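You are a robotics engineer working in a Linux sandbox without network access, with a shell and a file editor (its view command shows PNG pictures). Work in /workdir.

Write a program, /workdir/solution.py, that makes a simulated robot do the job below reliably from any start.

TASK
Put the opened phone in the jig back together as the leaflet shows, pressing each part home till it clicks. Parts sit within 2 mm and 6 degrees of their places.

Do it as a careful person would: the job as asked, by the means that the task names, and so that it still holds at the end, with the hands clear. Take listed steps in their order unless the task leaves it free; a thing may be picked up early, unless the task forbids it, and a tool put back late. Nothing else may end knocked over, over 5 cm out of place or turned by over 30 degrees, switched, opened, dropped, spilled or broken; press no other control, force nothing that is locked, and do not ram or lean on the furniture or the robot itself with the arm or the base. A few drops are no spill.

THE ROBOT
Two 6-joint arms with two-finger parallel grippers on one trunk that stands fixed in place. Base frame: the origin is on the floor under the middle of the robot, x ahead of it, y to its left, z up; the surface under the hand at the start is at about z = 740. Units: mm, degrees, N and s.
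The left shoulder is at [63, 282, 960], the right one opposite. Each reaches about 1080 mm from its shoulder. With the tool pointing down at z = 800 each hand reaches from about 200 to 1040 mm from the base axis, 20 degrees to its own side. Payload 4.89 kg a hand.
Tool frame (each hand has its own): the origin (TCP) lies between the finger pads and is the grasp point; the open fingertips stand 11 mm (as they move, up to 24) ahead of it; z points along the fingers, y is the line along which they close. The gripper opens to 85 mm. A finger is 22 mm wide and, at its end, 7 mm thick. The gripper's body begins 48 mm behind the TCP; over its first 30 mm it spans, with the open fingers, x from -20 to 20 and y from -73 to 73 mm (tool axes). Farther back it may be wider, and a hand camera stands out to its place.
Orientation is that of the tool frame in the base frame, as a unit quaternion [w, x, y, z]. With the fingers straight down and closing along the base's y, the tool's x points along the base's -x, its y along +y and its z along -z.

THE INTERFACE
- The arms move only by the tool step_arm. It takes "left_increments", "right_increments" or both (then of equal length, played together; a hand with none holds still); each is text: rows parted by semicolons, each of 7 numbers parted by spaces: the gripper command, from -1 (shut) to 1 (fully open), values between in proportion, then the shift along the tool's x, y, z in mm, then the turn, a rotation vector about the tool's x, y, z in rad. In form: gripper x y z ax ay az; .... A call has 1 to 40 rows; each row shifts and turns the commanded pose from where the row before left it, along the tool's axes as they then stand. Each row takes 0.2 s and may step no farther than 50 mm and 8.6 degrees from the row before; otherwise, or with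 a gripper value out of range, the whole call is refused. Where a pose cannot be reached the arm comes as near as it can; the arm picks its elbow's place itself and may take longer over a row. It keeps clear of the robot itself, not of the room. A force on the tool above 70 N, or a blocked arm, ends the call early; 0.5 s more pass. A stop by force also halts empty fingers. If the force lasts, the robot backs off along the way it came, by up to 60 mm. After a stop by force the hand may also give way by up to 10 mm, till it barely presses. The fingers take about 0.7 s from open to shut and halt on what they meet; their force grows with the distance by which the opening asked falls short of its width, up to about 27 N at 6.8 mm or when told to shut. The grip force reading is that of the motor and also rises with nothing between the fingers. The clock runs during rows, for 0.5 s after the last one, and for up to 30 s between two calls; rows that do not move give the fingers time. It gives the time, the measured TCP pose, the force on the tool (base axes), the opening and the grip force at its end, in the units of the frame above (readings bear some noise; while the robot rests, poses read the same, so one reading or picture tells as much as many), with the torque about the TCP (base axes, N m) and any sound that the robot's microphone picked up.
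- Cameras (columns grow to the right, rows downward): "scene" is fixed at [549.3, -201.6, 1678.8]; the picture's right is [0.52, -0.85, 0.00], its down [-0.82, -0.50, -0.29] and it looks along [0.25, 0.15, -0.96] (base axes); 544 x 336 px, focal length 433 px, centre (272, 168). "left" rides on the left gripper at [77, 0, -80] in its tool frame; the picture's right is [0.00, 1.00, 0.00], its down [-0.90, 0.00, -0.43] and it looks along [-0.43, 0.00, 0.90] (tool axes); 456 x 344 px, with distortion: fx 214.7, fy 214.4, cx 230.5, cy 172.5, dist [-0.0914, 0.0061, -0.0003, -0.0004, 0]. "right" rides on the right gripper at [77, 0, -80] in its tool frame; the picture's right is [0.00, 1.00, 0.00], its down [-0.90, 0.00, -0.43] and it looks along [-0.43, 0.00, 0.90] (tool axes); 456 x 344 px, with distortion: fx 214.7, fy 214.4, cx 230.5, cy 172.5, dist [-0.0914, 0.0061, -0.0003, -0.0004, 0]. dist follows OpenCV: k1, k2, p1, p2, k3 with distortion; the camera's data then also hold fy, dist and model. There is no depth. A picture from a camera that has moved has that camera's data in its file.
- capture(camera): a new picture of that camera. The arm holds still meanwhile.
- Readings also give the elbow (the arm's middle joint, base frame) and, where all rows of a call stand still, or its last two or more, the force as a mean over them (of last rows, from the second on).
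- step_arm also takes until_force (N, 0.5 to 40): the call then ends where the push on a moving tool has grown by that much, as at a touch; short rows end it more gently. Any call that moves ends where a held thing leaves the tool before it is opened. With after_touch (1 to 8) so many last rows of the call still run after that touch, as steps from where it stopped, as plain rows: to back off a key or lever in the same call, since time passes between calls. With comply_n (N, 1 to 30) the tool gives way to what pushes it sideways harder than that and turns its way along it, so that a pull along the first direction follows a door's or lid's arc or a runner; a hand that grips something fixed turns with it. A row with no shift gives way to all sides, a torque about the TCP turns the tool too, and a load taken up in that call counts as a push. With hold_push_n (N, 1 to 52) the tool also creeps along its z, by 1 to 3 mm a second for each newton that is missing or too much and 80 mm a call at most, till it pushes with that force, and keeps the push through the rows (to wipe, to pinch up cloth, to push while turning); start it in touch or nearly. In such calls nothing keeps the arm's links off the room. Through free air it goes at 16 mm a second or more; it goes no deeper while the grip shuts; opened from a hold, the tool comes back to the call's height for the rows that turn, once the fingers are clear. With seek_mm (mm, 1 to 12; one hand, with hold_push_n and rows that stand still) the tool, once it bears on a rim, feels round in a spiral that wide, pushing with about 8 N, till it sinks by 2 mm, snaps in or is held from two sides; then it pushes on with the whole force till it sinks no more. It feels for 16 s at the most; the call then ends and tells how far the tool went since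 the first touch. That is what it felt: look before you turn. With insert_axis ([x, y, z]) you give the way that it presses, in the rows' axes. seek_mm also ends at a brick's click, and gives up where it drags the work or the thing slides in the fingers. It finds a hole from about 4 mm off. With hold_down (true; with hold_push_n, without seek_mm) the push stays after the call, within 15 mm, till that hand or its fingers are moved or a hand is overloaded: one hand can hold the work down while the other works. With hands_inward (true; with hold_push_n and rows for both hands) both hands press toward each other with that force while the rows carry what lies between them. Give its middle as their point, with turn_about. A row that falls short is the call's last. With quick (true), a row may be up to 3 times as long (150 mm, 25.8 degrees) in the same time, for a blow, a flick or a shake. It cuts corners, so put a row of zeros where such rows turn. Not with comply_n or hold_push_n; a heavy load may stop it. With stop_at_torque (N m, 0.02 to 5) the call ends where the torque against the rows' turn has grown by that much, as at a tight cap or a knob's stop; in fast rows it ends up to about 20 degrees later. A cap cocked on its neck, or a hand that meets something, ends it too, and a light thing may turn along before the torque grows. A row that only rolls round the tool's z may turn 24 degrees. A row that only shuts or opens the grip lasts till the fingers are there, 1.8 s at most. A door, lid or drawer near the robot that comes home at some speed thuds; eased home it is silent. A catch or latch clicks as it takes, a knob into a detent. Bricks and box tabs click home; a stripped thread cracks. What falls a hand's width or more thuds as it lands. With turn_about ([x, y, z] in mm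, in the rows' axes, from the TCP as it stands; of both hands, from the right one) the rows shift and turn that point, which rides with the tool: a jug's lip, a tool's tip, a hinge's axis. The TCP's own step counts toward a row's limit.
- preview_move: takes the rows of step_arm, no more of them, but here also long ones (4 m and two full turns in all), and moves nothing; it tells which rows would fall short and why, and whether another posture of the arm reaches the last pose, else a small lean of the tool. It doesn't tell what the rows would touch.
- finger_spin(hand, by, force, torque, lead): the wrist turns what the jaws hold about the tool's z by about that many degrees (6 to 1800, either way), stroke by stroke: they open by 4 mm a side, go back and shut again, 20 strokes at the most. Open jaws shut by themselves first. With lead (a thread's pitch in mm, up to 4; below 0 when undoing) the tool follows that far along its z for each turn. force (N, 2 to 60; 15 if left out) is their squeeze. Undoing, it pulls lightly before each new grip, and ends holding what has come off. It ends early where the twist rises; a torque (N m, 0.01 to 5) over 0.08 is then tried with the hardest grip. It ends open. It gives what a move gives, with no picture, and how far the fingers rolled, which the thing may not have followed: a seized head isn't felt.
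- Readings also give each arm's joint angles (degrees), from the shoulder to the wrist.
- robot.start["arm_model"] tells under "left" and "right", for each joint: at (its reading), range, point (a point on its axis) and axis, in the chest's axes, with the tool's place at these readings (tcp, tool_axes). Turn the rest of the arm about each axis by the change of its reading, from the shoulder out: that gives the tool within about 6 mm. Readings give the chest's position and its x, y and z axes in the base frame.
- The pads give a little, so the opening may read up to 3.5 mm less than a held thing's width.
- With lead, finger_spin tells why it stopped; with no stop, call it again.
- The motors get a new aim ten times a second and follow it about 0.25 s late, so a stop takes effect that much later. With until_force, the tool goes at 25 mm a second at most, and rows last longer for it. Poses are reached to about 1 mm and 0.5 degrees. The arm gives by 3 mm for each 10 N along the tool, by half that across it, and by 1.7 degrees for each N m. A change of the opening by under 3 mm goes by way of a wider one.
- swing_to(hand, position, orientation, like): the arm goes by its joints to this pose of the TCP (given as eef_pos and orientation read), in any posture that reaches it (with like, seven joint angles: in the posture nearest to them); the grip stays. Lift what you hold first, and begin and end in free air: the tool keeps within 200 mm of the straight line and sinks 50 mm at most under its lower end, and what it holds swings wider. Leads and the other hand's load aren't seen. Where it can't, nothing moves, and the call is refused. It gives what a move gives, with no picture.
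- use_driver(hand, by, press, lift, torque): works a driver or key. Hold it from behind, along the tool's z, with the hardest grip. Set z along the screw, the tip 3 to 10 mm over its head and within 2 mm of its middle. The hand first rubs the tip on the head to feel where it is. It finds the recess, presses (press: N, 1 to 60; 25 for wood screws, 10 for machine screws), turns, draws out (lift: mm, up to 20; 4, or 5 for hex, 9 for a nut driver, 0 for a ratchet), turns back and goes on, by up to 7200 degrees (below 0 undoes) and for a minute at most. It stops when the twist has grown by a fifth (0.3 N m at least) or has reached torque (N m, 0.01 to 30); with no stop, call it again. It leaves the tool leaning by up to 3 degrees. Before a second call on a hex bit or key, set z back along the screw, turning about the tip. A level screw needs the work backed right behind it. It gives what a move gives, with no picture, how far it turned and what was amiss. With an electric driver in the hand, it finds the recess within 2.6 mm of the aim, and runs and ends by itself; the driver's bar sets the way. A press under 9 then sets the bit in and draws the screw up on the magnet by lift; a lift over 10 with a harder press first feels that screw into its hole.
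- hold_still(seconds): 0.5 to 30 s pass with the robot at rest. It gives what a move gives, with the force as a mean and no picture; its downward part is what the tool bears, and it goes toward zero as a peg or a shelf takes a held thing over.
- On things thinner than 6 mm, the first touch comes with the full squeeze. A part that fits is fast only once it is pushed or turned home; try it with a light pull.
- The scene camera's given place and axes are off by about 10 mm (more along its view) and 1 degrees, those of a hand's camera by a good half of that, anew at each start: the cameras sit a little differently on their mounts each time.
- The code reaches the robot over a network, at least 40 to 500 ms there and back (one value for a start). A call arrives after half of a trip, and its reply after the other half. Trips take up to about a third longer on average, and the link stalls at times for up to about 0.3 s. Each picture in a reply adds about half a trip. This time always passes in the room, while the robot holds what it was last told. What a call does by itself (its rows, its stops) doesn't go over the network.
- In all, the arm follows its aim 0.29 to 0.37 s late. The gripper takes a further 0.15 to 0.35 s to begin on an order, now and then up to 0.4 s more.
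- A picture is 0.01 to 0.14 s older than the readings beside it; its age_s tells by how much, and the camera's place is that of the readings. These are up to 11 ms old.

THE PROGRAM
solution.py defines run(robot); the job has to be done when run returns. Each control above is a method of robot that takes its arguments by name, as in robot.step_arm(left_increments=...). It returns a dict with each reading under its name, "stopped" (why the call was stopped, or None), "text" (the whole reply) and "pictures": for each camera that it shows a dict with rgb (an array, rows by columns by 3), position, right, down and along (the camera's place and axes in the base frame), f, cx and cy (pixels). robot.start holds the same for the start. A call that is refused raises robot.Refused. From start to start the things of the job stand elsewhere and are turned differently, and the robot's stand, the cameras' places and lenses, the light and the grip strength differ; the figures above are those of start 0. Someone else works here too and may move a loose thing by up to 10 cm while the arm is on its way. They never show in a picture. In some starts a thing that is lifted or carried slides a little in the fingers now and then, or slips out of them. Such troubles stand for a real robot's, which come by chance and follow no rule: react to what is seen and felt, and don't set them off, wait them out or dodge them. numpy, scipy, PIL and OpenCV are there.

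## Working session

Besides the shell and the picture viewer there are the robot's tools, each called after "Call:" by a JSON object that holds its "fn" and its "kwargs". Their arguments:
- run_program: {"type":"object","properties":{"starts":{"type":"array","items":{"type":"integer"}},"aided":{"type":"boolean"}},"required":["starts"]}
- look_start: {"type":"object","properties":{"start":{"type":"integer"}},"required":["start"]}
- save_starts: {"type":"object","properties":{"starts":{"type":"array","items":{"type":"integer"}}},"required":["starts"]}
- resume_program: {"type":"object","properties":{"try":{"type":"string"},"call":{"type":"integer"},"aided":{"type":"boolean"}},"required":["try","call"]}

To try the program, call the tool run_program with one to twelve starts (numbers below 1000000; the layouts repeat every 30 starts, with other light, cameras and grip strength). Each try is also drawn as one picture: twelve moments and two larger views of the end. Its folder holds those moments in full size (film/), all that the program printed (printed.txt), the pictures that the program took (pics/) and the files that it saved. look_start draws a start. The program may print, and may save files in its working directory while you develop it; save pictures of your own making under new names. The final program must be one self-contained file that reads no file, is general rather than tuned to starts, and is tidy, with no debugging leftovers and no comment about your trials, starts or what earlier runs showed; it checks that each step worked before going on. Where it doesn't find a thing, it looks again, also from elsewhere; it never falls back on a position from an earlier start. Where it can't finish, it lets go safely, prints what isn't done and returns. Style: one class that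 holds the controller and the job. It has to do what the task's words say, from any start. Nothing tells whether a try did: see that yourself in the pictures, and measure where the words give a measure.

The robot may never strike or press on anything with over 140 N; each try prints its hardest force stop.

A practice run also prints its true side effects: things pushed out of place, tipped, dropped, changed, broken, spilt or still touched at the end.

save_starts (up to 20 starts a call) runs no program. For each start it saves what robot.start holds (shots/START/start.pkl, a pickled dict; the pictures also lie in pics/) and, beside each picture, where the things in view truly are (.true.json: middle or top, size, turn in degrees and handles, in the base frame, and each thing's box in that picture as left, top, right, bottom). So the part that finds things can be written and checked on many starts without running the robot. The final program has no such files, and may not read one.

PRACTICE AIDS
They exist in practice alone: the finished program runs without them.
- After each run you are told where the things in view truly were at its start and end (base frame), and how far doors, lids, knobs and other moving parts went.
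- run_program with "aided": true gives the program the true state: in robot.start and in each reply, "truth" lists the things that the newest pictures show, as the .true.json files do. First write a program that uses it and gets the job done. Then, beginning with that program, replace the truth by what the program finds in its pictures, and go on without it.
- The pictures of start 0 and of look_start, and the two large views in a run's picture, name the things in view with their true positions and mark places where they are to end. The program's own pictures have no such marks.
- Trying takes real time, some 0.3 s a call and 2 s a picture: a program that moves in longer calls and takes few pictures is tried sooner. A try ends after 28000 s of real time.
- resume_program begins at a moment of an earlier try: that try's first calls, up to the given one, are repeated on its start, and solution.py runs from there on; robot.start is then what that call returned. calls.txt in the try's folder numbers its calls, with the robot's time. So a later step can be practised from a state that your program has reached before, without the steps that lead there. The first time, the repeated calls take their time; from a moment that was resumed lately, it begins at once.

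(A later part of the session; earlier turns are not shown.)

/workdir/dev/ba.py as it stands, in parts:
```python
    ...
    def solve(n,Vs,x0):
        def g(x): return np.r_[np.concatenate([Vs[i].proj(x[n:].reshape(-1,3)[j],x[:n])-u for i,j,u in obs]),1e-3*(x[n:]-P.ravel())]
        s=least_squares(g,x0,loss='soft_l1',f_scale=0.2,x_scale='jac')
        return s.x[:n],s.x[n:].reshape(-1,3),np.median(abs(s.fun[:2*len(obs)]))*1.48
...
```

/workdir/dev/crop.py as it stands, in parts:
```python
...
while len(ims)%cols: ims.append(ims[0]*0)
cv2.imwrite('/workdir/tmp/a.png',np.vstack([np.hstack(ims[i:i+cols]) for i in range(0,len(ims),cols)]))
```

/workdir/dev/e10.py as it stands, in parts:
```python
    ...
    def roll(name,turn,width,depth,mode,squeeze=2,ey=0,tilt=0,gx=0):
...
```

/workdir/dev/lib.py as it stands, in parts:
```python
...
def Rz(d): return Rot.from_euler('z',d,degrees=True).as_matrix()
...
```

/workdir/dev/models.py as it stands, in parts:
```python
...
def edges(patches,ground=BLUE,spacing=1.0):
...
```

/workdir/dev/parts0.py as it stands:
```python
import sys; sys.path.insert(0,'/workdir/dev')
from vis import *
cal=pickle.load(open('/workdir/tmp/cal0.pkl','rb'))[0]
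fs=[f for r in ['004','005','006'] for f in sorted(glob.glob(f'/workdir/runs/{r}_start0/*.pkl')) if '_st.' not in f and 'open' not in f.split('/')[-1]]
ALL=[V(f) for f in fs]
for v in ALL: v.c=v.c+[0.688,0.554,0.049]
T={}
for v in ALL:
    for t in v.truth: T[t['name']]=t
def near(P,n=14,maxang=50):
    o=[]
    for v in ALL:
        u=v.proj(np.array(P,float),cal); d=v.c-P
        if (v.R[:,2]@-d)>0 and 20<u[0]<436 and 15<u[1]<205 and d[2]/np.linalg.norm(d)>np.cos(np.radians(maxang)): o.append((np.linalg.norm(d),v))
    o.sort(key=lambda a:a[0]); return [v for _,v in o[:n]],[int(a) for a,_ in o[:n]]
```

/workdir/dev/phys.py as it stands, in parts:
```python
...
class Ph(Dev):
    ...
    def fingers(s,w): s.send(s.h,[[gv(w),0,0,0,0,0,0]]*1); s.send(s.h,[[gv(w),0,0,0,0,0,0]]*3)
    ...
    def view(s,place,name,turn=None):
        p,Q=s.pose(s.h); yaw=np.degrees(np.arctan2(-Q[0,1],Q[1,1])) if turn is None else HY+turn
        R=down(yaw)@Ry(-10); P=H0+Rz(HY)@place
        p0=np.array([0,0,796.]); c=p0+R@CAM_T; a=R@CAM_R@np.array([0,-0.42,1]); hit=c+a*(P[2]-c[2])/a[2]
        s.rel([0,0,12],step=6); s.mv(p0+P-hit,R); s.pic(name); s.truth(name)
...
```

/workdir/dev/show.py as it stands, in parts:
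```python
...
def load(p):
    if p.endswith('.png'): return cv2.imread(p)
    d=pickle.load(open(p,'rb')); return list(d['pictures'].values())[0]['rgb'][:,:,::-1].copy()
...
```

```bash
cd /workdir; cat > dev/lay.py <<'EOF'
import sys; sys.path.insert(0,'/workdir/dev')
from lib import *
import json,glob
np.set_printoptions(suppress=True,precision=0,linewidth=200)
H0=np.array([742.46,-49.5,753.0])
allp={}
for s in range(30):
    seen={}
    for f in glob.glob(f'/workdir/shots/{s}/**/*.true.json',recursive=True):
        d=json.load(open(f)); d=d if isinstance(d,list) else d.get('things',d)
        for t in d: seen[(t['name'],tuple(t['centre']))]=t
    for (n,c),t in seen.items(): allp.setdefault(n,[]).append([s,*(Rz(45)@(np.array(c)-H0)),t['yaw']+45,*t['size']])
for n,v in allp.items():
    v=np.array(v); print('%-24s'%n,len(v),'min',v[:,1:5].min(0),'max',v[:,1:5].max(0),v[0,5:])
d=pickle.load(open('/workdir/shots/0/start.pkl','rb')); print(d.keys()); print(d['arm_model']['right']); print(d['pictures']['right'].keys(),{k:v for k,v in d['pictures']['right'].items() if k!='rgb'}); print(d['right_orientation'])
EOF
python3 dev/lay.py
```

```text
earpiece                 24 min [-201.  -34.    2.  -25.] max [-135.  105.    2.   29.] [ 6. 14.  3.]
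green port board         30 min [207. -41.   2. -13.] max [249.  81.   2.  16.] [14. 38.  4.]
blue main board          30 min [-284. -138.    1.   65.] max [-188.   32.    1.  119.] [95. 56.  3.]
large shield can         30 min [-232. -163.    0.  -25.] max [-114.  -21.    0.   29.] [22. 18.  2.]
small shield can         30 min [-211. -101.    0.  -25.] max [-124.   39.    0.   29.] [13. 11.  2.]
large camera             29 min [-283.   19.    2.  -25.] max [-192.  182.    2.   29.] [11. 11.  4.]
sim card                 30 min [198.  40.   0. -13.] max [263. 163.   0.  16.] [22. 15.  1.]
grey camera cover        30 min [-266.  -47.   -1.  -25.] max [-201.  120.   -1.   29.] [30. 61.  4.]
black loudspeaker        30 min [147. -39.   0. -13.] max [189.  77.   0.  16.] [18. 61.  4.]
orange-tipped battery    30 min [ 160. -121.    3.  167.] max [226.  -4.   3. 196.] [52. 44.  5.]
teal back cover          30 min [-57. 100.   5. -19.] max [ 86. 160.   5.  25.] [140.  68.   5.]
open handset             29 min [-1. -1.  1.  0.] max [0. 0. 1. 0.] [140.  68.   8.]
blue parts rest          64 min [-238.  -76.   -7.  -25.] max [219. 160.  -4.  29.] [124. 236.  13.]
phone leaflet            17 min [-83. 291. 120.  -5.] max [ 44. 322. 120.   5.] [420. 193. 265.]
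small camera             10 min [-223.   40.    2.  -25.] max [-152.   99.    2.   29.] [8. 8. 4.]
charger board            9 min [345. -28.   4.   0.] max [345. -28.   4.   0.] [23. 60.  9.]
level display            2 min [400. -42.   3.   0.] max [400. -42.   3.   0.] [14. 18. 16.]
black parts rest         1 min [370.  50.  -7.   0.] max [370.  50.  -7.   0.] [110. 240.  13.]
dict_keys(['stopped', 'text', 'time_s', 'left_eef_pos', 'left_orientation', 'left_ft_force', 'left_moment', 'left_opening', 'left_grasp_force', 'left_joint angles', 'left_elbow', 'right_eef_pos', 'right_orientation', 'right_ft_force', 'right_moment', 'right_opening', 'right_grasp_force', 'right_joint angles', 'right_elbow', 'chest position', 'chest axes', 'pictures', 'arm_model'])
{'at': [6.42, 17.85, 0.0, 89.36, 107.21, 90.0, 6.43], 'range': [[-170.0, 170.0], [-95.0, 112.0], [0.0, 0.0], [2.0, 164.0], [-66.0, 273.0], [-170.0, 170.0], [-175.0, 175.0]], 'point': [[60.0, -420.0, 0.0], [44.6, -282.9, 0.0], [44.6, -282.9, 0.0], [188.7, -398.5, 404.5], [560.8, -356.6, 288.6], [546.6, -230.4, 288.6], [645.9, -219.2, 188.6]], 'axis': [[0.0, 0.0, 1.0], [-0.1119, 0.9937, 0.0], [0.0, 0.0, 0.0], [-0.1119, 0.9937, 0.0], [0.1119, -0.9937, 0.0], [-0.9937, -0.1119, 0.0], [0.0, 0.0, -1.0]], 'slides': [False, False, False, False, False, False, False], 'tcp': [645.9, -219.2, 46.5], 'tool_axes': [[-1.0, 0.0001, 0.0], [0.0001, 1.0, 0.0], [0.0, 0.0, -1.0]]}
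dict_keys(['position', 'right', 'down', 'along', 'f', 'cx', 'cy', 'fy', 'dist', 'model', 'age_s', 'rgb']) {'position': array([ 568., -220., 1086.]), 'right': array([ 0.,  1., -0.]), 'down': array([ 1., -0.,  0.]), 'along': array([ 0., -0., -1.]), 'f': 214.7, 'cx': 230.5, 'cy': 172.5, 'fy': 214.4, 'dist': array([-0.,  0., -0., -0.,  0.]), 'model': 'radial', 'age_s': 0.087}
[0.0, 0.0, 1.0, 0.0]
```

```bash
cd /workdir; python3 dev/chk.py 2>&1 | cut -c1-110
```

```text
== small camera [745.07 146.66 756.32 -47.74] 9 sd 0.41
   0 +x -0.19 -x -0.42 +y -0.11 -y  0.28 dz -0.19 [36. 41. 44.]
   1 +x  0.02 -x -0.25 +y -0.01 -y -0.33 dz 0.18 [60. 66. 79.]
== earpiece [707.95 107.12 755.99 -47.17] 10 sd 0.19
   0 +x -0.14 -x -0.16 +y -0.14 -y  0.02 dz 0.19 [105.5 117.  116. ]
   1 +x  0.09 -x  0.02 +y  0.00 -y -0.09 dz 0.09 [33. 36. 35.]
== coin motor [946.13 -64.99 755.67 -43.  ] 4 sd 0.22
   0 +x -0.17 -x -0.11 +y -0.29 -y   --  dz -0.17 [129.25 115.5   67.  ]
   1 +x  0.01 -x  0.03 +y  0.15 -y  0.00 dz 0.17 [30.  29.5 22. ]
== large camera [711.18 194.72 756.96 -47.15] 6 sd 0.30
   0 +x -0.04 -x -0.06 +y  0.06 -y  0.34 dz 0.13 [135.  146.  143.5]
   1 +x -0.08 -x  0.12 +y -0.05 -y  0.19 dz -0.18 [39.  44.  43.5]
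   2 +x -0.04 -x -0.28 +y -0.07 -y -0.38 dz 0.14 [60. 63. 74.]
== small shield can [659.51  59.38 753.76 -47.09] 10 sd 0.21
   0 +x -0.19 -x -0.22 +y -0.06 -y -0.05 dz 0.01 [123. 134. 131.]
   1 +x -0.17 -x -0.08 +y -0.14 -y -0.11 dz 0.06 [45. 52. 49.]
   2 +x -0.14 -x -0.10 +y -0.11 -y -0.11 dz 0.05 [50. 60. 57.]
   3 +x -0.15 -x -0.12 +y -0.12 -y -0.07 dz 0.06 [50. 58. 55.]
   4 +x -0.15 -x -0.11 +y -0.12 -y -0.08 dz 0.05 [45. 52. 50.]
== large shield can [615.39  15.67 753.69 -47.05] 10 sd 0.18
   0 +x -0.19 -x -0.05 +y -0.04 -y -0.08 dz -0.03 [133. 144. 140.]
   1 +x -0.10 -x -0.10 +y -0.16 -y -0.05 dz 0.04 [53. 62. 58.]
   2 +x -0.07 -x -0.10 +y -0.13 -y -0.04 dz 0.06 [48. 57. 54.]
   3 +x -0.06 -x -0.12 +y -0.11 -y -0.06 dz 0.08 [58. 69. 67.]
   4 +x -0.11 -x -0.13 +y -0.11 -y -0.06 dz 0.09 [60. 72. 69.]
== sim card [ 990.66 -107.76  754.04  -43.21] 2 sd 0.11
   0 +x -0.04 -x   --  +y  0.06 -y   --  dz -0.01 [164.  63.  55.]
   1 +x  0.30 -x -0.05 +y -0.07 -y  0.04 dz -0.01 [207.  201.5 194.5]
== green port board [ 933.33 -166.13  754.08  -43.07] 8 sd 0.20
   0 +x  0.10 -x  0.25 +y  0.06 -y -0.01 dz -0.32 [66. 96. 59.]
   1 +x  0.02 -x -0.05 +y -0.01 -y -0.09 dz 0.11 [161. 139.  69.]
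   2 +x -0.04 -x  0.70 +y -0.59 -y  0.88 dz -0.61 [152. 167. 162.]
== blue main board [592.1   89.76 754.32  42.97] 10 sd 0.31
   0 +x  0.25 -x -0.16 +y -0.14 -y  0.18 dz -0.60 [54. 77. 95.]
   1 +x -0.51 -x -0.23 +y -0.49 -y -0.41 dz -0.10 [157.  168.5 169. ]
   2 +x -0.20 -x  0.04 +y -0.06 -y -0.09 dz 0.29 [47. 50. 51.]
   3 +x -0.51 -x -0.45 +y -0.42 -y -0.55 dz -0.04 [159. 166. 166.]
   4 +x -0.15 -x -0.00 +y -0.15 -y -0.17 dz 0.14 [52. 55. 56.]
   5 +x  0.02 -x  0.13 +y  0.18 -y -0.04 dz 0.47 
   6 +x  0.02 -x  0.12 +y  0.16 -y -0.04 dz 0.42 [55. 58. 58.]
   7 +x -0.08 -x -0.17 +y -0.26 -y -0.05 dz -0.36 [234.  193.  109.5]
   8 +x -0.26 -x -0.35 +y -0.27 -y -0.01 dz -0.57 [38. 44. 45.]
   9 +x -0.06 -x -0.15 +y -0.20 -y  0.01 dz -0.05 [185. 165. 111.]
   10 +x -0.03 -x -0.14 +y -0.17 -y -0.09 dz -0.08 [186. 161. 104.]
   11 +x -0.05 -x -0.05 +y -0.14 -y -0.01 dz -0.01 [181. 162. 113.]
   12 +x -0.02 -x -0.13 +y -0.20 -y -0.05 dz -0.04 [186. 166. 116.]
   13 +x -0.07 -x -0.14 +y -0.18 -y -0.04 dz -0.01 [196. 179. 116.]
   14 +x  0.01 -x -0.09 +y -0.15 -y -0.03 dz -0.04 [193. 174. 119.]
== grey camera cover [658.62 154.13 754.02 -46.89] 10 sd 0.22
   0 +x  0.14 -x  0.33 +y  0.16 -y  0.25 dz -0.31 [102.5 108.  109. ]
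   1 +x   --  -x -0.10 +y  0.01 -y -0.14 dz -0.10 [ 93. 140. 167.]
   2 +x -0.25 -x -0.11 +y -0.08 -y -0.06 dz -0.03 [189. 165. 104.]
   3 +x -0.19 -x -0.10 +y -0.09 -y -0.06 dz -0.05 [173. 148. 104.]
   4 +x  0.12 -x -0.05 +y  0.03 -y  0.04 dz -0.08 [124. 108.  77.]
== black loudspeaker [ 889.72 -124.94  754.72  -43.11] 10 sd 0.23
   0 +x -0.15 -x -0.32 +y -0.02 -y -0.02 dz -0.08 [42. 45. 46.]
   1 +x  0.04 -x  0.04 +y  0.04 -y  0.07 dz 0.16 [143. 155. 152.]
   2 +x -0.16 -x  0.07 +y  0.14 -y  0.07 dz 0.16 [158. 113.  50.]
== orange-tipped battery [ 854.68 -206.06  758.25  136.72] 10 sd 0.17
   0 +x  0.04 -x   --  +y -0.01 -y -0.03 dz 0.02 [164. 169. 162.]
   1 +x  0.10 -x  0.04 +y -0.07 -y  0.05 dz -0.39 [176.  97.  45.]
== teal back cover [839.79  29.56 759.78 -35.93] 10 sd 0.27
   0 +x -0.08 -x -0.29 +y -0.12 -y -0.16 dz -0.28 [ 50. 114. 121.]
   1 +x -0.06 -x  0.10 +y -0.04 -y  0.21 dz 0.01 [117. 133. 131.]
   2 +x -0.16 -x  0.06 +y  0.10 -y -0.28 dz 0.35 [41. 44. 43.]
   3 +x  0.11 -x -0.08 +y -0.18 -y  0.08 dz 0.11 [27. 60. 63.]
   4 +x  0.04 -x  0.03 +y -0.10 -y  0.06 dz -0.01 [25.5 57.  61. ]
   5 +x  0.07 -x -0.02 +y -0.15 -y  0.06 dz 0.00 [27. 55. 57.]
   6 +x -0.02 -x  0.07 +y -0.14 -y  0.00 dz -0.05 [25. 54. 57.]
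== open handset [742.63 -49.67 752.6  -45.02] 30 sd 0.55
   0 +x -0.22 -x -0.31 +y -0.48 -y -0.24 dz -0.33 [19. 21. 21.]
   2 +x -0.34 -x  0.69 +y  0.52 -y  0.08 dz 0.54 [91. 75. 51.]
   3 +x -0.09 -x  0.08 +y  0.11 -y  0.37 dz 0.41 [69. 70. 64.]
   4 +x  0.43 -x -0.45 +y  0.12 -y  0.37 dz 0.65 [75. 81. 79.]
   5 +x -0.24 -x  0.17 +y -0.40 -y  0.63 dz -0.75 [122.  72.  40.]
   6 +x  0.33 -x -0.26 +y -0.22 -y  0.52 dz -0.65 [153.  86.  45.]
   7 +x -0.23 -x  0.30 +y  0.60 -y  0.01 dz -0.58 [0. 0. 0.]
   8 +x  0.33 -x -0.23 +y  0.43 -y -0.05 dz -0.63 [0. 0. 0.]
   9 +x   --  -x -0.07 +y -0.12 -y  0.12 dz -0.52 [133.  76.  33.]
   10 +x  0.19 -x   --  +y  0.01 -y  0.17 dz -0.78 [0. 0. 0.]
```

```bash
mkdir -p /workdir/src; cd /workdir; cat > src/a_geo.py <<'EOF'
"""Puts the opened phone in the jig back together, in the order of its leaflet.

Units are mm, degrees and N. Poses are 4 x 4 matrices. A thing's frame lies in its top face,
z up; in the assembled phone all frames are parallel, x toward the port end. A hand's frame is
its tool frame turned so that z points up the fingers and x away from the hand's camera.
"""
from types import SimpleNamespace as Record

import cv2
import numpy as np
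from scipy.ndimage import gaussian_filter1d
from scipy.optimize import least_squares
from scipy.spatial.transform import Rotation

inv, norm = np.linalg.inv, np.linalg.norm


# ---------------------------------------------------------------- geometry

def frame(position=(0, 0, 0), axes=np.eye(3)):
    pose = np.eye(4)
    pose[:3, :3], pose[:3, 3] = axes, position
    return pose


def at(x=0, y=0, z=0, yaw=0, lean=0):
    """A pose turned about z, then leant so that its -z swings toward its +x."""
    return frame((x, y, z), Rotation.from_euler("ZY", (yaw, -lean), degrees=True).as_matrix())


def nudge(vector):
    """The pose of a shift and a rotation vector."""
    return frame(vector[:3], Rotation.from_rotvec(vector[3:6]).as_matrix())


def difference(a, b):
    """The shift and rotation vector, in a's axes, that lead from a to b."""
    step = inv(a) @ b
    return np.r_[step[:3, 3], Rotation.from_matrix(step[:3, :3]).as_rotvec()]


def carry(pose, points):
    return np.asarray(points, float) @ pose[:3, :3].T + pose[:3, 3]


def yaw_of(pose):
    return np.degrees(np.arctan2(-pose[0, 1], pose[1, 1]))


def wrap(angle, period=360):
    return (angle + period / 2) % period - period / 2


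def box(x0, x1, y0, y1, radii=(0, 0, 0, 0)):
    """Counter-clockwise outline of a rectangle; the radii run from the (x1, y1) corner on."""
    points = []
    corners = ((x1, y1, 1, 1), (x0, y1, -1, 1), (x0, y0, -1, -1), (x1, y0, 1, -1))
    for quarter, ((x, y, sx, sy), r) in enumerate(zip(corners, radii)):
        for a in np.radians(np.linspace(0, 90, 7 if r else 1) + 90 * quarter):
            points.append((x + r * (np.cos(a) - sx), y + r * (np.sin(a) - sy)))
    return np.array(points)


def disc(x, y, r):
    a = np.linspace(0, 2 * np.pi, 24, endpoint=False)
    return np.c_[x + r * np.cos(a), y + r * np.sin(a)]


EOF
cat > src/b_draw.py <<'EOF'
# ---------------------------------------------------------------- what the things look like

# A drawing lists patches, later ones on top: outline, height, colour (None for an opening) and
# the height of the wall under its edge (None where the edge is not one to measure).
TRAY, MAT, JIG = (88, 130, 162), (112, 145, 122), (98, 102, 110)
BLACK, DARK, STEEL, GOLD = (30, 32, 33), (44, 47, 47), (150, 160, 157), (188, 165, 105)
BOARD, PLATE, ORANGE = (50, 78, 102), (150, 150, 162), (172, 95, 45)

HANDSET = [
    (box(-70, 70, -34, 34, (9, 9, 9, 9)), 4, BLACK, 4),
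    (box(-52.7, 46.5, -29, 29), 0, PLATE, None),
    (box(-38.4, -18, -7, 11.3), 0, (115, 92, 52), 0),
    (box(2.7, 6.7, -23, 4.7), 0, (78, 82, 78), 0),
    (box(28.6, 32.6, -23, 4.7), 0, (78, 82, 78), 0)]
CLAMPS = [(box(*edges), 1, ORANGE, 4) for edges in (
    (-57, -38, 35, 41.5), (38, 57, 35, 41.5), (-57, -38, -41.5, -35), (38, 57, -41.5, -35),
    (-77, -71, -19.5, 19.5), (71, 77, -19.5, 19.5))]


def can(x, y):
    holes = [(disc(i * x / 2, j * y / 2, 0.55), 0, DARK, 0) for i in (-1, 1) for j in (-1, 1)]
    return [(box(-x, x, -y, y), 0, STEEL, 2.4)] + holes


DRAWINGS = {
    "small camera": [(box(-4, 4, -4, 4), 0, (35, 37, 39), 3.5),
                     (disc(0, 0, 1.7), 0.4, (60, 63, 80), 0)],
    "earpiece": [(box(-3, 3, -7, 7), 0, STEEL, 3), (box(-1.5, 1.5, -5, 5), 0, BLACK, 0)],
    "port board": [(box(-7, 7, -19, 19), 0, (64, 98, 56), 1.1),
                   (disc(0, -10, 3.5), 0.2, (160, 135, 65), 0),
                   (box(2, 7, 5.5, 12.5), 2.2, STEEL, None)],
    "coin motor": [(disc(0, 0, 5), 0, (135, 115, 62), 3), (disc(0, 0, 2.5), 0.2, BLACK, 0)],
    "main board": [
        (np.array([(47.5, 28), (-47.5, 28), (-47.5, -28), (-3.3, -28), (-3.3, 17.6),
                   (47.5, 17.6)]), 0, BOARD, 1.1),
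        (box(-26.4, -8.2, 8.8, 23), 1.3, (170, 178, 178), 1.3),
        (box(-25.3, -9.3, 9.9, 21.9), 1.3, DARK, 0),
        (box(-44.1, -34.9, -21.8, -14.6), 1.3, (170, 178, 178), 1.3),
        (box(-43, -36, -20.7, -15.7), 1.3, DARK, 0),
        (box(-29.5, -4.3, -24.5, -6.3), 1.4, STEEL, 1.4),
        (box(-28.4, -5.4, -23.4, -7.4), 1.2, DARK, 0),
        (box(-42.4, -36.4, -2, 2), 0.1, GOLD, 0),
        (box(38.8, 44.4, 20, 25.6), 0.9, DARK, 1)] + [
        (box(x - 1.3, x + 1.3, y - 0.7, y + 0.7), 0.5, GOLD, 0)
        for x in (-22.2, -17.7, -13.2) for y in (-17.4, -13.4)],
    "small can": can(6.5, 5.5),
    "large can": can(11, 9),
    "sim card": [(np.array([(11, 7.5), (-11, 7.5), (-11, -7.5), (7.5, -7.5), (11, -4)]),
                  0, (162, 60, 54), 1),
                 (box(-9, 9, 2.2, 5.4), 0, (205, 203, 197), 0)],
    "large camera": [(box(-5.5, 5.5, -5.5, 5.5), 0, STEEL, 3.6),
                     (disc(0, 0, 4.1), 0.2, DARK, 0), (disc(0, 0, 2.2), 0.4, (58, 61, 88), 0)],
    "camera cover": [(box(-15, 15, -30.7, 30.7, (0, 6, 6, 0)), 0, (100, 105, 107), 2),
                     (box(0.3, 13.3, -6.5, 6.5), 0, None, -1)] + [
        (box(-11, 9, y - 0.8, y + 0.8), 0.1, GOLD, 0) for y in (-23.2, -18.2, 22.8)],
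    "loudspeaker": [(box(-9, 9, -30.7, 30.7, (6, 0, 0, 6)), 0, DARK, 2),
                    (box(-5.5, 5.5, -22, -5), 0.2, STEEL, 0),
                    (box(-4.9, -2.2, 12, 18), 0.2, (170, 118, 52), 0)],
    "battery": [(box(-26, 26, -22, 22), 0, (165, 170, 162), 5),
                (box(-26, -19, -22, 22), 0, ORANGE, 5)],
    "back cover": [(box(-70, 70, -34, 34, (9, 9, 9, 9)), 0, (50, 113, 120), 4),
                   (disc(-45, 0, 6.8), 0.4, STEEL, 0), (disc(-45, 0, 5.2), 0.6, DARK, 0)] + [
        (box(x - 0.5, x + 0.5, -20, -7), 0.2, (25, 58, 62), 0) for x in (52.6, 54.9, 57.1, 59.4)],
}


EOF
cat > src/c_vis.py <<'EOF'
# ---------------------------------------------------------------- measuring in pictures

def log_colour(rgb):
    return np.log(np.asarray(rgb, np.float32) + 12)


def fingertip(opening):
    """How far the fingertips stand beyond the TCP."""
    return np.sqrt(57.15 ** 2 - (opening / 2 - 5.5) ** 2) - 32.9


def project(view, points):
    q = carry(inv(view.camera), points)
    fx, fy, cx, cy, k1, k2, p1, p2 = view.lens
    x, y = np.moveaxis(q[..., :2] / np.maximum(q[..., 2:], 1), -1, 0)
    r = x * x + y * y
    radial = 1 + k1 * r + k2 * r * r
    return np.stack([cx + fx * (x * radial + 2 * p1 * x * y + p2 * (r + 2 * x * x)),
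                     cy + fy * (y * radial + 2 * p2 * x * y + p1 * (r + 2 * y * y))], -1)


def in_sight(view, points, margin=1.0):
    """Which points lie in the picture and are not hidden by the hand's own fingers."""
    u, v = np.moveaxis(project(view, points), -1, 0)
    eye = carry(inv(view.hand), view.camera[:3, 3])
    ray = carry(inv(view.hand), points) - eye
    to_tips = (-fingertip(view.opening) - margin - eye[2]) / np.minimum(ray[..., 2], -1)
    to_far_side = (11 + margin - eye[0]) / np.maximum(ray[..., 0], 1)
    last = eye + np.minimum(np.minimum(to_tips, to_far_side), 1)[..., None] * ray
    hidden = (last[..., 0] > -11 - margin) & (abs(last[..., 1]) > view.opening / 2 - margin)
    height, width = view.image.shape[:2]
    return (u > 3) & (u < width - 4) & (v > 3) & (v < height - 45) & ~hidden


def sample(view, points):
    pixels = project(view, points).astype(np.float32)
    return cv2.remap(view.image, pixels[..., 0], pixels[..., 1], cv2.INTER_CUBIC,
                     borderMode=cv2.BORDER_REPLICATE)


def edges_of(drawing, ground):
    """Points along a drawing's edges, with their normals, contrasts and walls."""
    outlines = [patch[0].astype(np.float32) for patch in drawing]
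    colours = [log_colour(patch[2] or ground) for patch in drawing] + [log_colour(ground)]

    def patch_at(point):
        for index in reversed(range(len(outlines))):
            if cv2.pointPolygonTest(outlines[index], tuple(map(float, point)), False) > 0:
                return index
        return -1

    rows = []
    for index, (outline, height, _, wall) in enumerate(drawing):
        for a, b in zip(outline, np.roll(outline, -1, 0)) if wall is not None else ():
            length = norm(b - a)
            along = (b - a) / length
            normal = np.array([along[1], -along[0]])
            count = int(np.clip(length - 1, 1, 24))
            for offset in (np.arange(count) - (count - 1) / 2) * (length - 1) / count:
                point = (a + b) / 2 + offset * along
                outside = patch_at(point + 0.2 * normal)
                contrast = colours[index] - colours[outside]
                if patch_at(point - 0.2 * normal) == index > outside and norm(contrast) > 0.15:
                    rows.append([*point, height, *normal, 0, *contrast, wall,
                                 min(1, length / count), index])
    rows = np.array(rows)
    return Record(points=rows[:, :3], normals=rows[:, 3:6], contrast=rows[:, 6:9],
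                  wall=rows[:, 9], weight=rows[:, 10], patch=rows[:, 11])


def trace(view, edges, pose, reach):
    """Seeks each edge point along its normal: the offsets, and how they vary with the pose."""
    ray = carry(inv(pose), view.camera[:3, 3]) - edges.points
    slant = (ray * edges.normals).sum(1) / ray[:, 2]
    steps = np.arange(-reach - 0.3, reach + 0.31, 0.1)
    across = edges.points[:, None] + steps[:, None] * edges.normals[:, None]
    along = np.cross(edges.normals, (0, 0, 1))[:, None]
    profile = sum(sample(view, carry(pose, across + side * along)) for side in (-0.3, 0, 0.3)) / 3
    strength = norm(edges.contrast, axis=1)
    profile = profile / (profile.mean(1, keepdims=True) + 12)
    signal = (profile * edges.contrast[:, None]).sum(-1) / strength[:, None]
    slope = -gaussian_filter1d(signal, 2.5, axis=1, order=1, mode="nearest")[:, 3:-3]
    peak = slope.argmax(1)
    inner = np.clip(peak, 1, slope.shape[1] - 2)
    a, b, c = (slope[np.arange(len(peak)), inner + i] for i in (-1, 0, 1))
    offset = steps[inner + 3] + 0.05 * (a - c) / np.minimum(a + c - 2 * b, -1e-9)
    usable = in_sight(view, carry(pose, edges.points)) & (slant * edges.wall < 0.3)
    found = usable & (peak == inner) & (b > 0.004 + 0.012 * strength)
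    pull = edges.normals - np.outer(slant, (0, 0, 1))
    return Record(offset=offset, usable=usable, found=found,
                  rates=np.c_[pull, np.cross(edges.points, pull)],
                  weight=edges.weight * (120 / norm(ray, axis=1)) ** 2)


def fit(views, edges, guess, slack, reaches=(2, 1.3, 0.8, 0.8)):
    """Moves a drawing onto the edges in the views. Slack tells how far off the guess may be.

    Returns the pose and the share of the edges in sight that agree with it.
    """
    stiffness = 1 / np.r_[slack[:3], np.radians(slack[3:])] ** 2
    pose = guess
    for reach in reaches:
        traces = [trace(view, edges, pose, reach) for view in views]
        offset, usable, found, rates, weight = (
            np.concatenate([getattr(one, key) for one in traces])
            for key in ("offset", "usable", "found", "rates", "weight"))
        step, drift = np.zeros(6), difference(guess, pose)
        for scale in np.geomspace(reach, 0.25, 8):
            trust = found * weight / (1 + ((offset - rates @ step) / scale) ** 2) / 0.4 ** 2
            step = np.linalg.solve(rates.T @ (rates * trust[:, None]) + np.diag(stiffness),
                                   rates.T @ (offset * trust) - stiffness * drift)
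        pose = pose @ nudge(step)
    agree = found & (abs(offset - rates @ step) < 0.45)
    return pose, weight[agree].sum() / max(weight[usable].sum(), 0.2 * weight.sum() / len(views))


def slopes(rgb, softness):
    """Smoothed gradients of brightness and hue, in x and in y."""
    opponents = np.float32([[0.58, 0.58, 0.58], [1.4, 0, -1.4], [0.8, -1.6, 0.8]])
    image = cv2.GaussianBlur(log_colour(np.maximum(rgb, 0)) @ opponents.T, (0, 0), softness)
    return np.array([cv2.Sobel(image, cv2.CV_32F, i, 1 - i, scale=1 / 8) for i in (1, 0)])


def render(drawing, ground, yaw, pixel):
    """The drawing from above, with its origin in the middle pixel."""
    fine = 5
    outlines = [patch[0] @ at(yaw=yaw)[:2, :2].T / pixel for patch in drawing]
    half = np.ceil(abs(np.vstack(outlines)).max(0) + 3).astype(int)
    image = np.full((*(fine * (2 * half[::-1] + 1)), 3), ground, np.uint8)
    for outline, patch in zip(outlines, drawing):
        corners = np.round(((outline + half) * fine + fine // 2) * 16).astype(np.int32)
        cv2.fillPoly(image, [corners], patch[2] or ground, shift=4)
    return cv2.resize(image, tuple(map(int, 2 * half + 1)), interpolation=cv2.INTER_AREA)


def match(view, drawing, ground, centre, span, yaws, count=1):
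    """The best places for a drawing in the plane of the pose centre: a list of (score, pose)."""
    radius = norm(drawing[0][0], axis=1).max()
    pixel = np.clip(radius / 20, 0.7, 1.6)
    steps = np.arange(-(span + radius) // pixel - 8, (span + radius) // pixel + 9) * pixel
    grid = carry(centre, np.stack([*np.meshgrid(steps, steps), np.zeros((len(steps),) * 2)], -1))
    seen = in_sight(view, grid, 4)
    if seen.sum() < 200:
        return []
    left, top, width, height = cv2.boundingRect(seen.astype(np.uint8))
    window = np.s_[top:top + height, left:left + width]
    grid, seen = grid[window], seen[window]
    found = slopes(sample(view, grid), 0.8)
    found *= (seen / (np.sqrt((found ** 2).sum((0, 3))) + 0.06))[..., None].astype(np.float32)
    best, best_yaw = np.full(seen.shape, -1.0), np.zeros(seen.shape)
    for yaw in yaws:
        wanted = slopes(render(drawing, ground, yaw, pixel), 0.8)
        size = np.sqrt((wanted ** 2).sum((0, 3)))
        wanted *= (1 / (size + 0.15))[..., None]
        pad = [size.shape[0] // 2] * 2 + [size.shape[1] // 2] * 2
        score = sum(cv2.matchTemplate(cv2.copyMakeBorder(f, *pad, cv2.BORDER_CONSTANT), w,
                                      cv2.TM_CCORR) for f, w in zip(found, wanted))
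        score /= (size / (size + 0.15)).sum()
        best_yaw[score > best] = yaw
        best = np.maximum(best, score)
    best[norm(grid - centre[:3, 3], axis=-1) > span] = -1
    hits = []
    for _ in range(count):
        spot = np.unravel_index(best.argmax(), best.shape)
        hits.append((best[spot], at(*grid[spot], yaw_of(centre) + best_yaw[spot])))
        best[norm(grid - grid[spot], axis=-1) < radius] = -1
    return hits


EOF
cat > dev/off.py <<'EOF'
import sys,pickle,glob,time
exec(''.join(open(f).read() for f in sorted(glob.glob('/workdir/src/[abc]_*.py'))))
np.set_printoptions(suppress=True,precision=2,linewidth=190)
MOUNT=frame((-77,0,80),np.array([[0,1,0],[0.9023,0,0.4311],[0.4311,0,-0.9023]]).T)
MOUNT[:3,:3]=Rotation.from_matrix(MOUNT[:3,:3]).as_matrix()
def oldview(f,cal=None,opening=85):
    d=pickle.load(open(f,'rb')); p=list(d['pictures'].values())[0]
    raw=frame(p['position']+[0.688,0.554,0.049],Rotation.from_matrix(np.c_[p['right'],p['down'],p['along']]).as_matrix())
    return Record(image=p['rgb'].astype(np.float32),raw=raw,camera=raw if cal is None else raw@nudge(cal),hand=raw@inv(MOUNT),opening=opening,lens=[p['f'],p['fy'],p['cx'],p['cy'],*p['dist'][:4]],truth=d.get('truth'))
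CAL0=pickle.load(open('/workdir/tmp/cal0.pkl','rb'))[0]
def show(T): return np.r_[T[:3,3],yaw_of(T)]
def audit(views,drawing,ground,pose):
    E=edges_of(drawing,ground); tr=[trace(v,E,pose,1.0) for v in views]
    for k in range(len(drawing)):
        A=[];b=[]
        for t in tr:
            m=t.found&(E.patch==k); n=E.normals[m]
            A.append(np.c_[np.maximum(n[:,0],0),np.maximum(-n[:,0],0),np.maximum(n[:,1],0),np.maximum(-n[:,1],0),t.rates[m,2]]); b.append(t.offset[m])
        A=np.vstack(A); b=np.concatenate(b)
        if len(b)<10: continue
        s=least_squares(lambda d:np.r_[A@d-b,0.3*d],np.zeros(5),loss='soft_l1',f_scale=0.15)
        print('  patch',k,'+x -x +y -y dz',s.x,'n',len(b),'of',sum((t.usable&(E.patch==k)).sum() for t in tr),'sd %.2f'%(1.48*np.median(abs(A@s.x-b))))
EOF
cat > dev/t1.py <<'EOF'
exec(open('/workdir/dev/off.py').read())
Vs=[oldview('/workdir/runs/005_start0/hv%02d.pkl'%k,CAL0) for k in range(21)]
H=at(742.46,-49.5,753,-45)
D=HANDSET+CLAMPS
audit(Vs,D,JIG,H)
E=edges_of(D,JIG)
p,q=fit(Vs,E,H,(5,5,5,.01,.01,5)); print(show(p),q)
for v in Vs[:21:4]:
    t=time.time(); h=match(v,D,JIG,at(745,-45,753,-45),15,range(-6,7,2)); p,q=fit([v],E,h[0][1],(5,5,8,2,2,3)); print(h[0][0],show(h[0][1]),show(p),q,time.time()-t)
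# picture of the handset
v=min(Vs,key=lambda v:norm(v.camera[:2,3]-H[:2,3]))
xs,ys=np.meshgrid(np.arange(-85,85,0.1),np.arange(48,-48,-0.1))
im=sample(v,carry(H,np.stack([xs,ys,0*xs+2],-1))); print(v.camera[:3,3]-H[:3,3])
im=(255*(np.clip(im,0,255)/255)**0.55).astype(np.uint8)[:,:,::-1].copy()
for o,z,c,w in D: cv2.polylines(im,[np.int32(np.c_[(o[:,0]+85)*10,(48-o[:,1])*10])],True,(0,255,0),1)
cv2.imwrite('/workdir/tmp/a.png',im)
EOF
python3 dev/t1.py
```

```text
  patch 0 +x -x +y -y dz [ 0.89  0.44  0.2   0.24 -1.4 ] n 1850 of 2246 sd 0.31
  patch 2 +x -x +y -y dz [ 0.12  0.34  0.18  0.05 -0.05] n 1444 of 1444 sd 0.12
  patch 3 +x -x +y -y dz [ 0.13 -0.14 -0.12  0.29 -0.06] n 1080 of 1134 sd 0.13
  patch 4 +x -x +y -y dz [ 0.28 -0.28 -0.11  0.38 -0.09] n 1054 of 1054 sd 0.12
  patch 5 +x -x +y -y dz [ 0.25  0.68  0.51  0.74 -1.23] n 460 of 460 sd 0.19
  patch 6 +x -x +y -y dz [ 1.15 -0.34  0.4   0.61 -0.84] n 449 of 478 sd 0.24
  patch 7 +x -x +y -y dz [ 0.31  0.75  0.62  0.58 -0.99] n 478 of 478 sd 0.17
  patch 8 +x -x +y -y dz [ 1.23 -0.42  0.49  0.52 -0.91] n 455 of 473 sd 0.19
  patch 9 +x -x +y -y dz [ 0.    0.58  0.37  0.51 -0.79] n 539 of 539 sd 0.24
  patch 10 +x -x +y -y dz [ 1.03  0.    0.31  0.54 -0.51] n 565 of 572 sd 0.18
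[742.52 -49.61 753.09 -45.04] 0.742167991537853
0.7366392016410828 [742.74 -49.53 753.   -45.  ] [742.62 -49.46 753.65 -44.99] 0.787189925503134 0.40039634704589844
0.7326956391334534 [742.74 -49.53 753.   -45.  ] [742.6  -49.61 753.74 -45.02] 0.8348076322549769 0.40111613273620605
0.43349796533584595 [742.74 -49.53 753.   -45.  ] [742.67 -49.74 752.36 -45.16] 0.880719318286682 0.3610999584197998
0.7616629004478455 [742.74 -49.53 753.   -45.  ] [742.17 -49.86 753.55 -45.14] 0.7657060177741081 0.391571044921875
0.7243256568908691 [742.74 -49.53 753.   -45.  ] [742.84 -49.54 753.8  -45.03] 0.8695332666168377 0.3987574577331543
0.46197059750556946 [742.74 -49.53 753.   -45.  ] [742.32 -49.47 752.26 -45.14] 0.8060123267092919 0.37304139137268066
[  6.87  -2.67 152.99]
```

View /workdir/tmp/a.png

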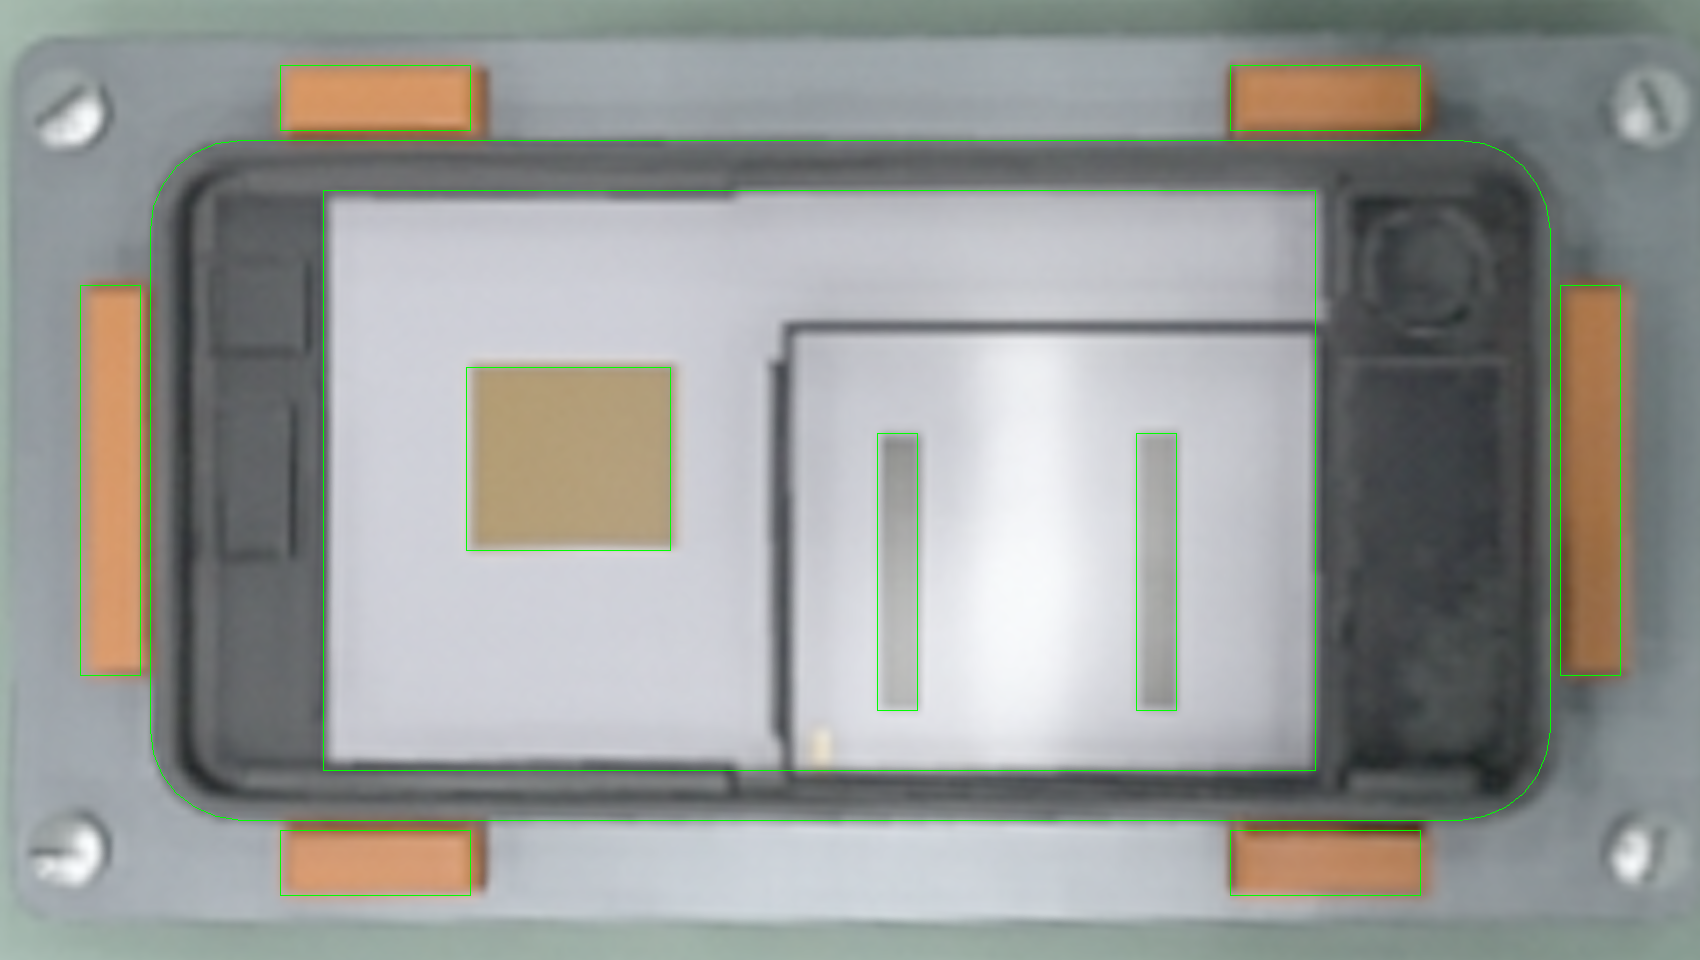

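```bash
cd /workdir; python3 - <<'EOF'
s=open('src/b_draw.py').read()
a=s.index('HANDSET = ['); b=s.index('def can')
s=s[:a]+'''HANDSET = [
    (box(-70.2, 70.2, -34.1, 34.1, (9, 9, 9, 9)), 2.8, BLACK, 4),
    (box(-53, 46.2, -29, 29), 0, PLATE, None),
    (box(-39, -18.2, -7.05, 11.5), 0, (115, 92, 52), 0),
    (box(2.55, 6.55, -23.3, 4.6), 0, (78, 82, 78), 0),
    (box(28.55, 32.55, -23.3, 4.6), 0, (78, 82, 78), 0)]
CLAMPS = [(box(*edges), 0, ORANGE, 3) for edges in (
    (-58, -37.8, 34.4, 42), (37.8, 58, 34.4, 42), (-58, -37.8, -42, -34.4),
    (37.8, 58, -42, -34.4), (-77.9, -70.5, -20, 20), (70.5, 77.9, -20, 20))]


'''+s[b:]
open('src/b_draw.py','w').write(s)
EOF
sed -i 's/H=at(742.46,-49.5,753,-45)/H=at(742.67,-49.71,753,-45)/' dev/t1.py; python3 dev/t1.py
```

```text
  patch 0 +x -x +y -y dz [ 0.63  0.69  0.27  0.26 -0.73] n 1990 of 2245 sd 0.38
  patch 2 +x -x +y -y dz [ 0.02  0.04 -0.02  0.   -0.05] n 1442 of 1442 sd 0.12
  patch 3 +x -x +y -y dz [-0.02  0.01 -0.02 -0.   -0.06] n 1080 of 1134 sd 0.13
  patch 4 +x -x +y -y dz [ 0.03 -0.03 -0.01  0.08 -0.09] n 1015 of 1015 sd 0.13
  patch 5 +x -x +y -y dz [-0.19 -0.06 -0.01  0.14 -0.22] n 505 of 506 sd 0.19
  patch 6 +x -x +y -y dz [ 0.07 -0.15 -0.08  0.05  0.1 ] n 541 of 544 sd 0.25
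  patch 7 +x -x +y -y dz [-0.15  0.02 -0.03  0.08 -0.02] n 542 of 544 sd 0.17
  patch 8 +x -x +y -y dz [ 0.09 -0.13 -0.15  0.05  0.02] n 517 of 519 sd 0.20
  patch 9 +x -x +y -y dz [ 0.    0.05 -0.11  0.04  0.07] n 570 of 579 sd 0.25
  patch 10 +x -x +y -y dz [ 0.05  0.   -0.12  0.05  0.33] n 596 of 610 sd 0.24
[742.62 -49.73 753.02 -45.01] 0.8856791116291818
0.7343513369560242 [742.74 -49.53 753.   -45.  ] [742.57 -49.69 753.29 -44.96] 0.9269762930362525 0.39557719230651855
0.7255173325538635 [742.74 -49.53 753.   -45.  ] [742.68 -49.73 753.12 -45.  ] 0.906153170649345 0.41422319412231445
0.4274618923664093 [742.74 -49.53 753.   -45.  ] [742.68 -49.68 752.78 -45.11] 0.8843154932259311 0.37403225898742676
0.7566683888435364 [742.74 -49.53 753.   -45.  ] [742.47 -49.77 753.32 -44.99] 0.9091415166041815 0.39960193634033203
0.7183578610420227 [742.74 -49.53 753.   -45.  ] [742.98 -49.72 753.14 -44.98] 0.906014026487632 0.41262292861938477
0.44740837812423706 [742.74 -49.53 753.   -45.  ] [742.58 -49.73 752.81 -45.07] 0.868699171718828 0.38199925422668457
[  6.66  -2.46 152.99]
```

```bash
cd /workdir; python3 - <<'EOF'
exec(open('/workdir/dev/off.py').read())
np.set_printoptions(precision=5)
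r='/workdir/runs/005_start0/'
for k in range(0,21,2):
    s=pickle.load(open(r+'hv%02d_st.pkl'%k,'rb')); d=pickle.load(open(r+'hv%02d.pkl'%k,'rb')); p=d['pictures']['right']
    w,x,y,z=s['right_orientation']; T=frame(s['right_eef_pos'],Rotation.from_quat([x,y,z,w]).as_matrix())@np.diag([-1.,1,-1,1])
    v=oldview(r+'hv%02d.pkl'%k); e=difference(T@MOUNT,v.raw)
    if k<3: print(s['right_orientation'],p['position'],p['right'],p['along'])
    print(np.round(v.raw[:3,3]-(T@MOUNT)[:3,3],2),np.round(np.degrees(e[3:]),2))
print(s['text'])
EOF
```

```text
[-0.001, 0.924, 0.382, -0.004] [771.5 -24.  878.7] [ 0.7059 -0.7083 -0.0035] [-0.3117 -0.3062 -0.8995]
[-0.08 -0.12 -0.34] [0.01 0.06 0.05]
[0.066, 0.909, 0.377, -0.162] [765.6 -27.1 838.4] [ 0.7076 -0.7066 -0.    ] [-0.5043 -0.5051 -0.7004]
[-0.66 -0.01 -0.11] [0.15 0.1  0.08]
[ 0.15 -0.07 -0.16] [0.02 0.1  0.06]
[-0.01 -0.08 -0.13] [-0.08 -0.05 -0.  ]
[-0.1   0.02 -0.15] [-0.04  0.01 -0.05]
[ 0.18  0.02 -0.08] [ 0.02  0.   -0.01]
[-0.11  0.13  0.01] [ 0.04 -0.09 -0.02]
[ 0.11  0.11 -0.11] [ 0.13 -0.08 -0.05]
[ 0.39 -0.11 -0.22] [ 0.09 -0.06 -0.03]
[ 0.23 -0.    0.19] [0.18 0.02 0.03]
[-0.12  0.18 -0.06] [ 0.19  0.01 -0.07]
time_s: 270.1
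left_eef_pos: [449.8, 449.2, 1049.9]
left_orientation: [0.0, 0.0, 1.0, 0.0]
left_ft_force: [-0.4, 0.1, -0.5]
left_mean force: [0.06, 0.25, 0.03]
left_moment: [-0.03, -0.01, -0.03]
left_opening: 85.0
left_grasp_force: 0.1
left_joint angles: [-24.3, -16.0, 0.0, 117.3, 101.3, 90.0, -24.3]
left_elbow: [-45.0, 367.2, 1367.2]
right_eef_pos: [694.8, -3.4, 789.7]
right_orientation: [-0.064, 0.91, -0.377, -0.16]
right_ft_force: [0.0, 0.0, -1.5]
right_mean force: [0.05, 0.3, 0.01]
right_moment: [-0.04, 0.0, 0.01]
right_opening: 84.8
right_grasp_force: 0.1
right_joint angles: [17.5, 50.9, 0.0, 68.7, 110.0, 72.6, -119.0]
right_elbow: [372.5, -313.2, 1230.1]
right joints allow a turn about the tool's z of: [290.0, -50.0]
chest position: [0.1, 0.2, 960.0]
chest axes: [[1.0, 0.0, 0.0], [0.0, 1.0, 0.0], [0.0, 0.0, 1.0]]
```

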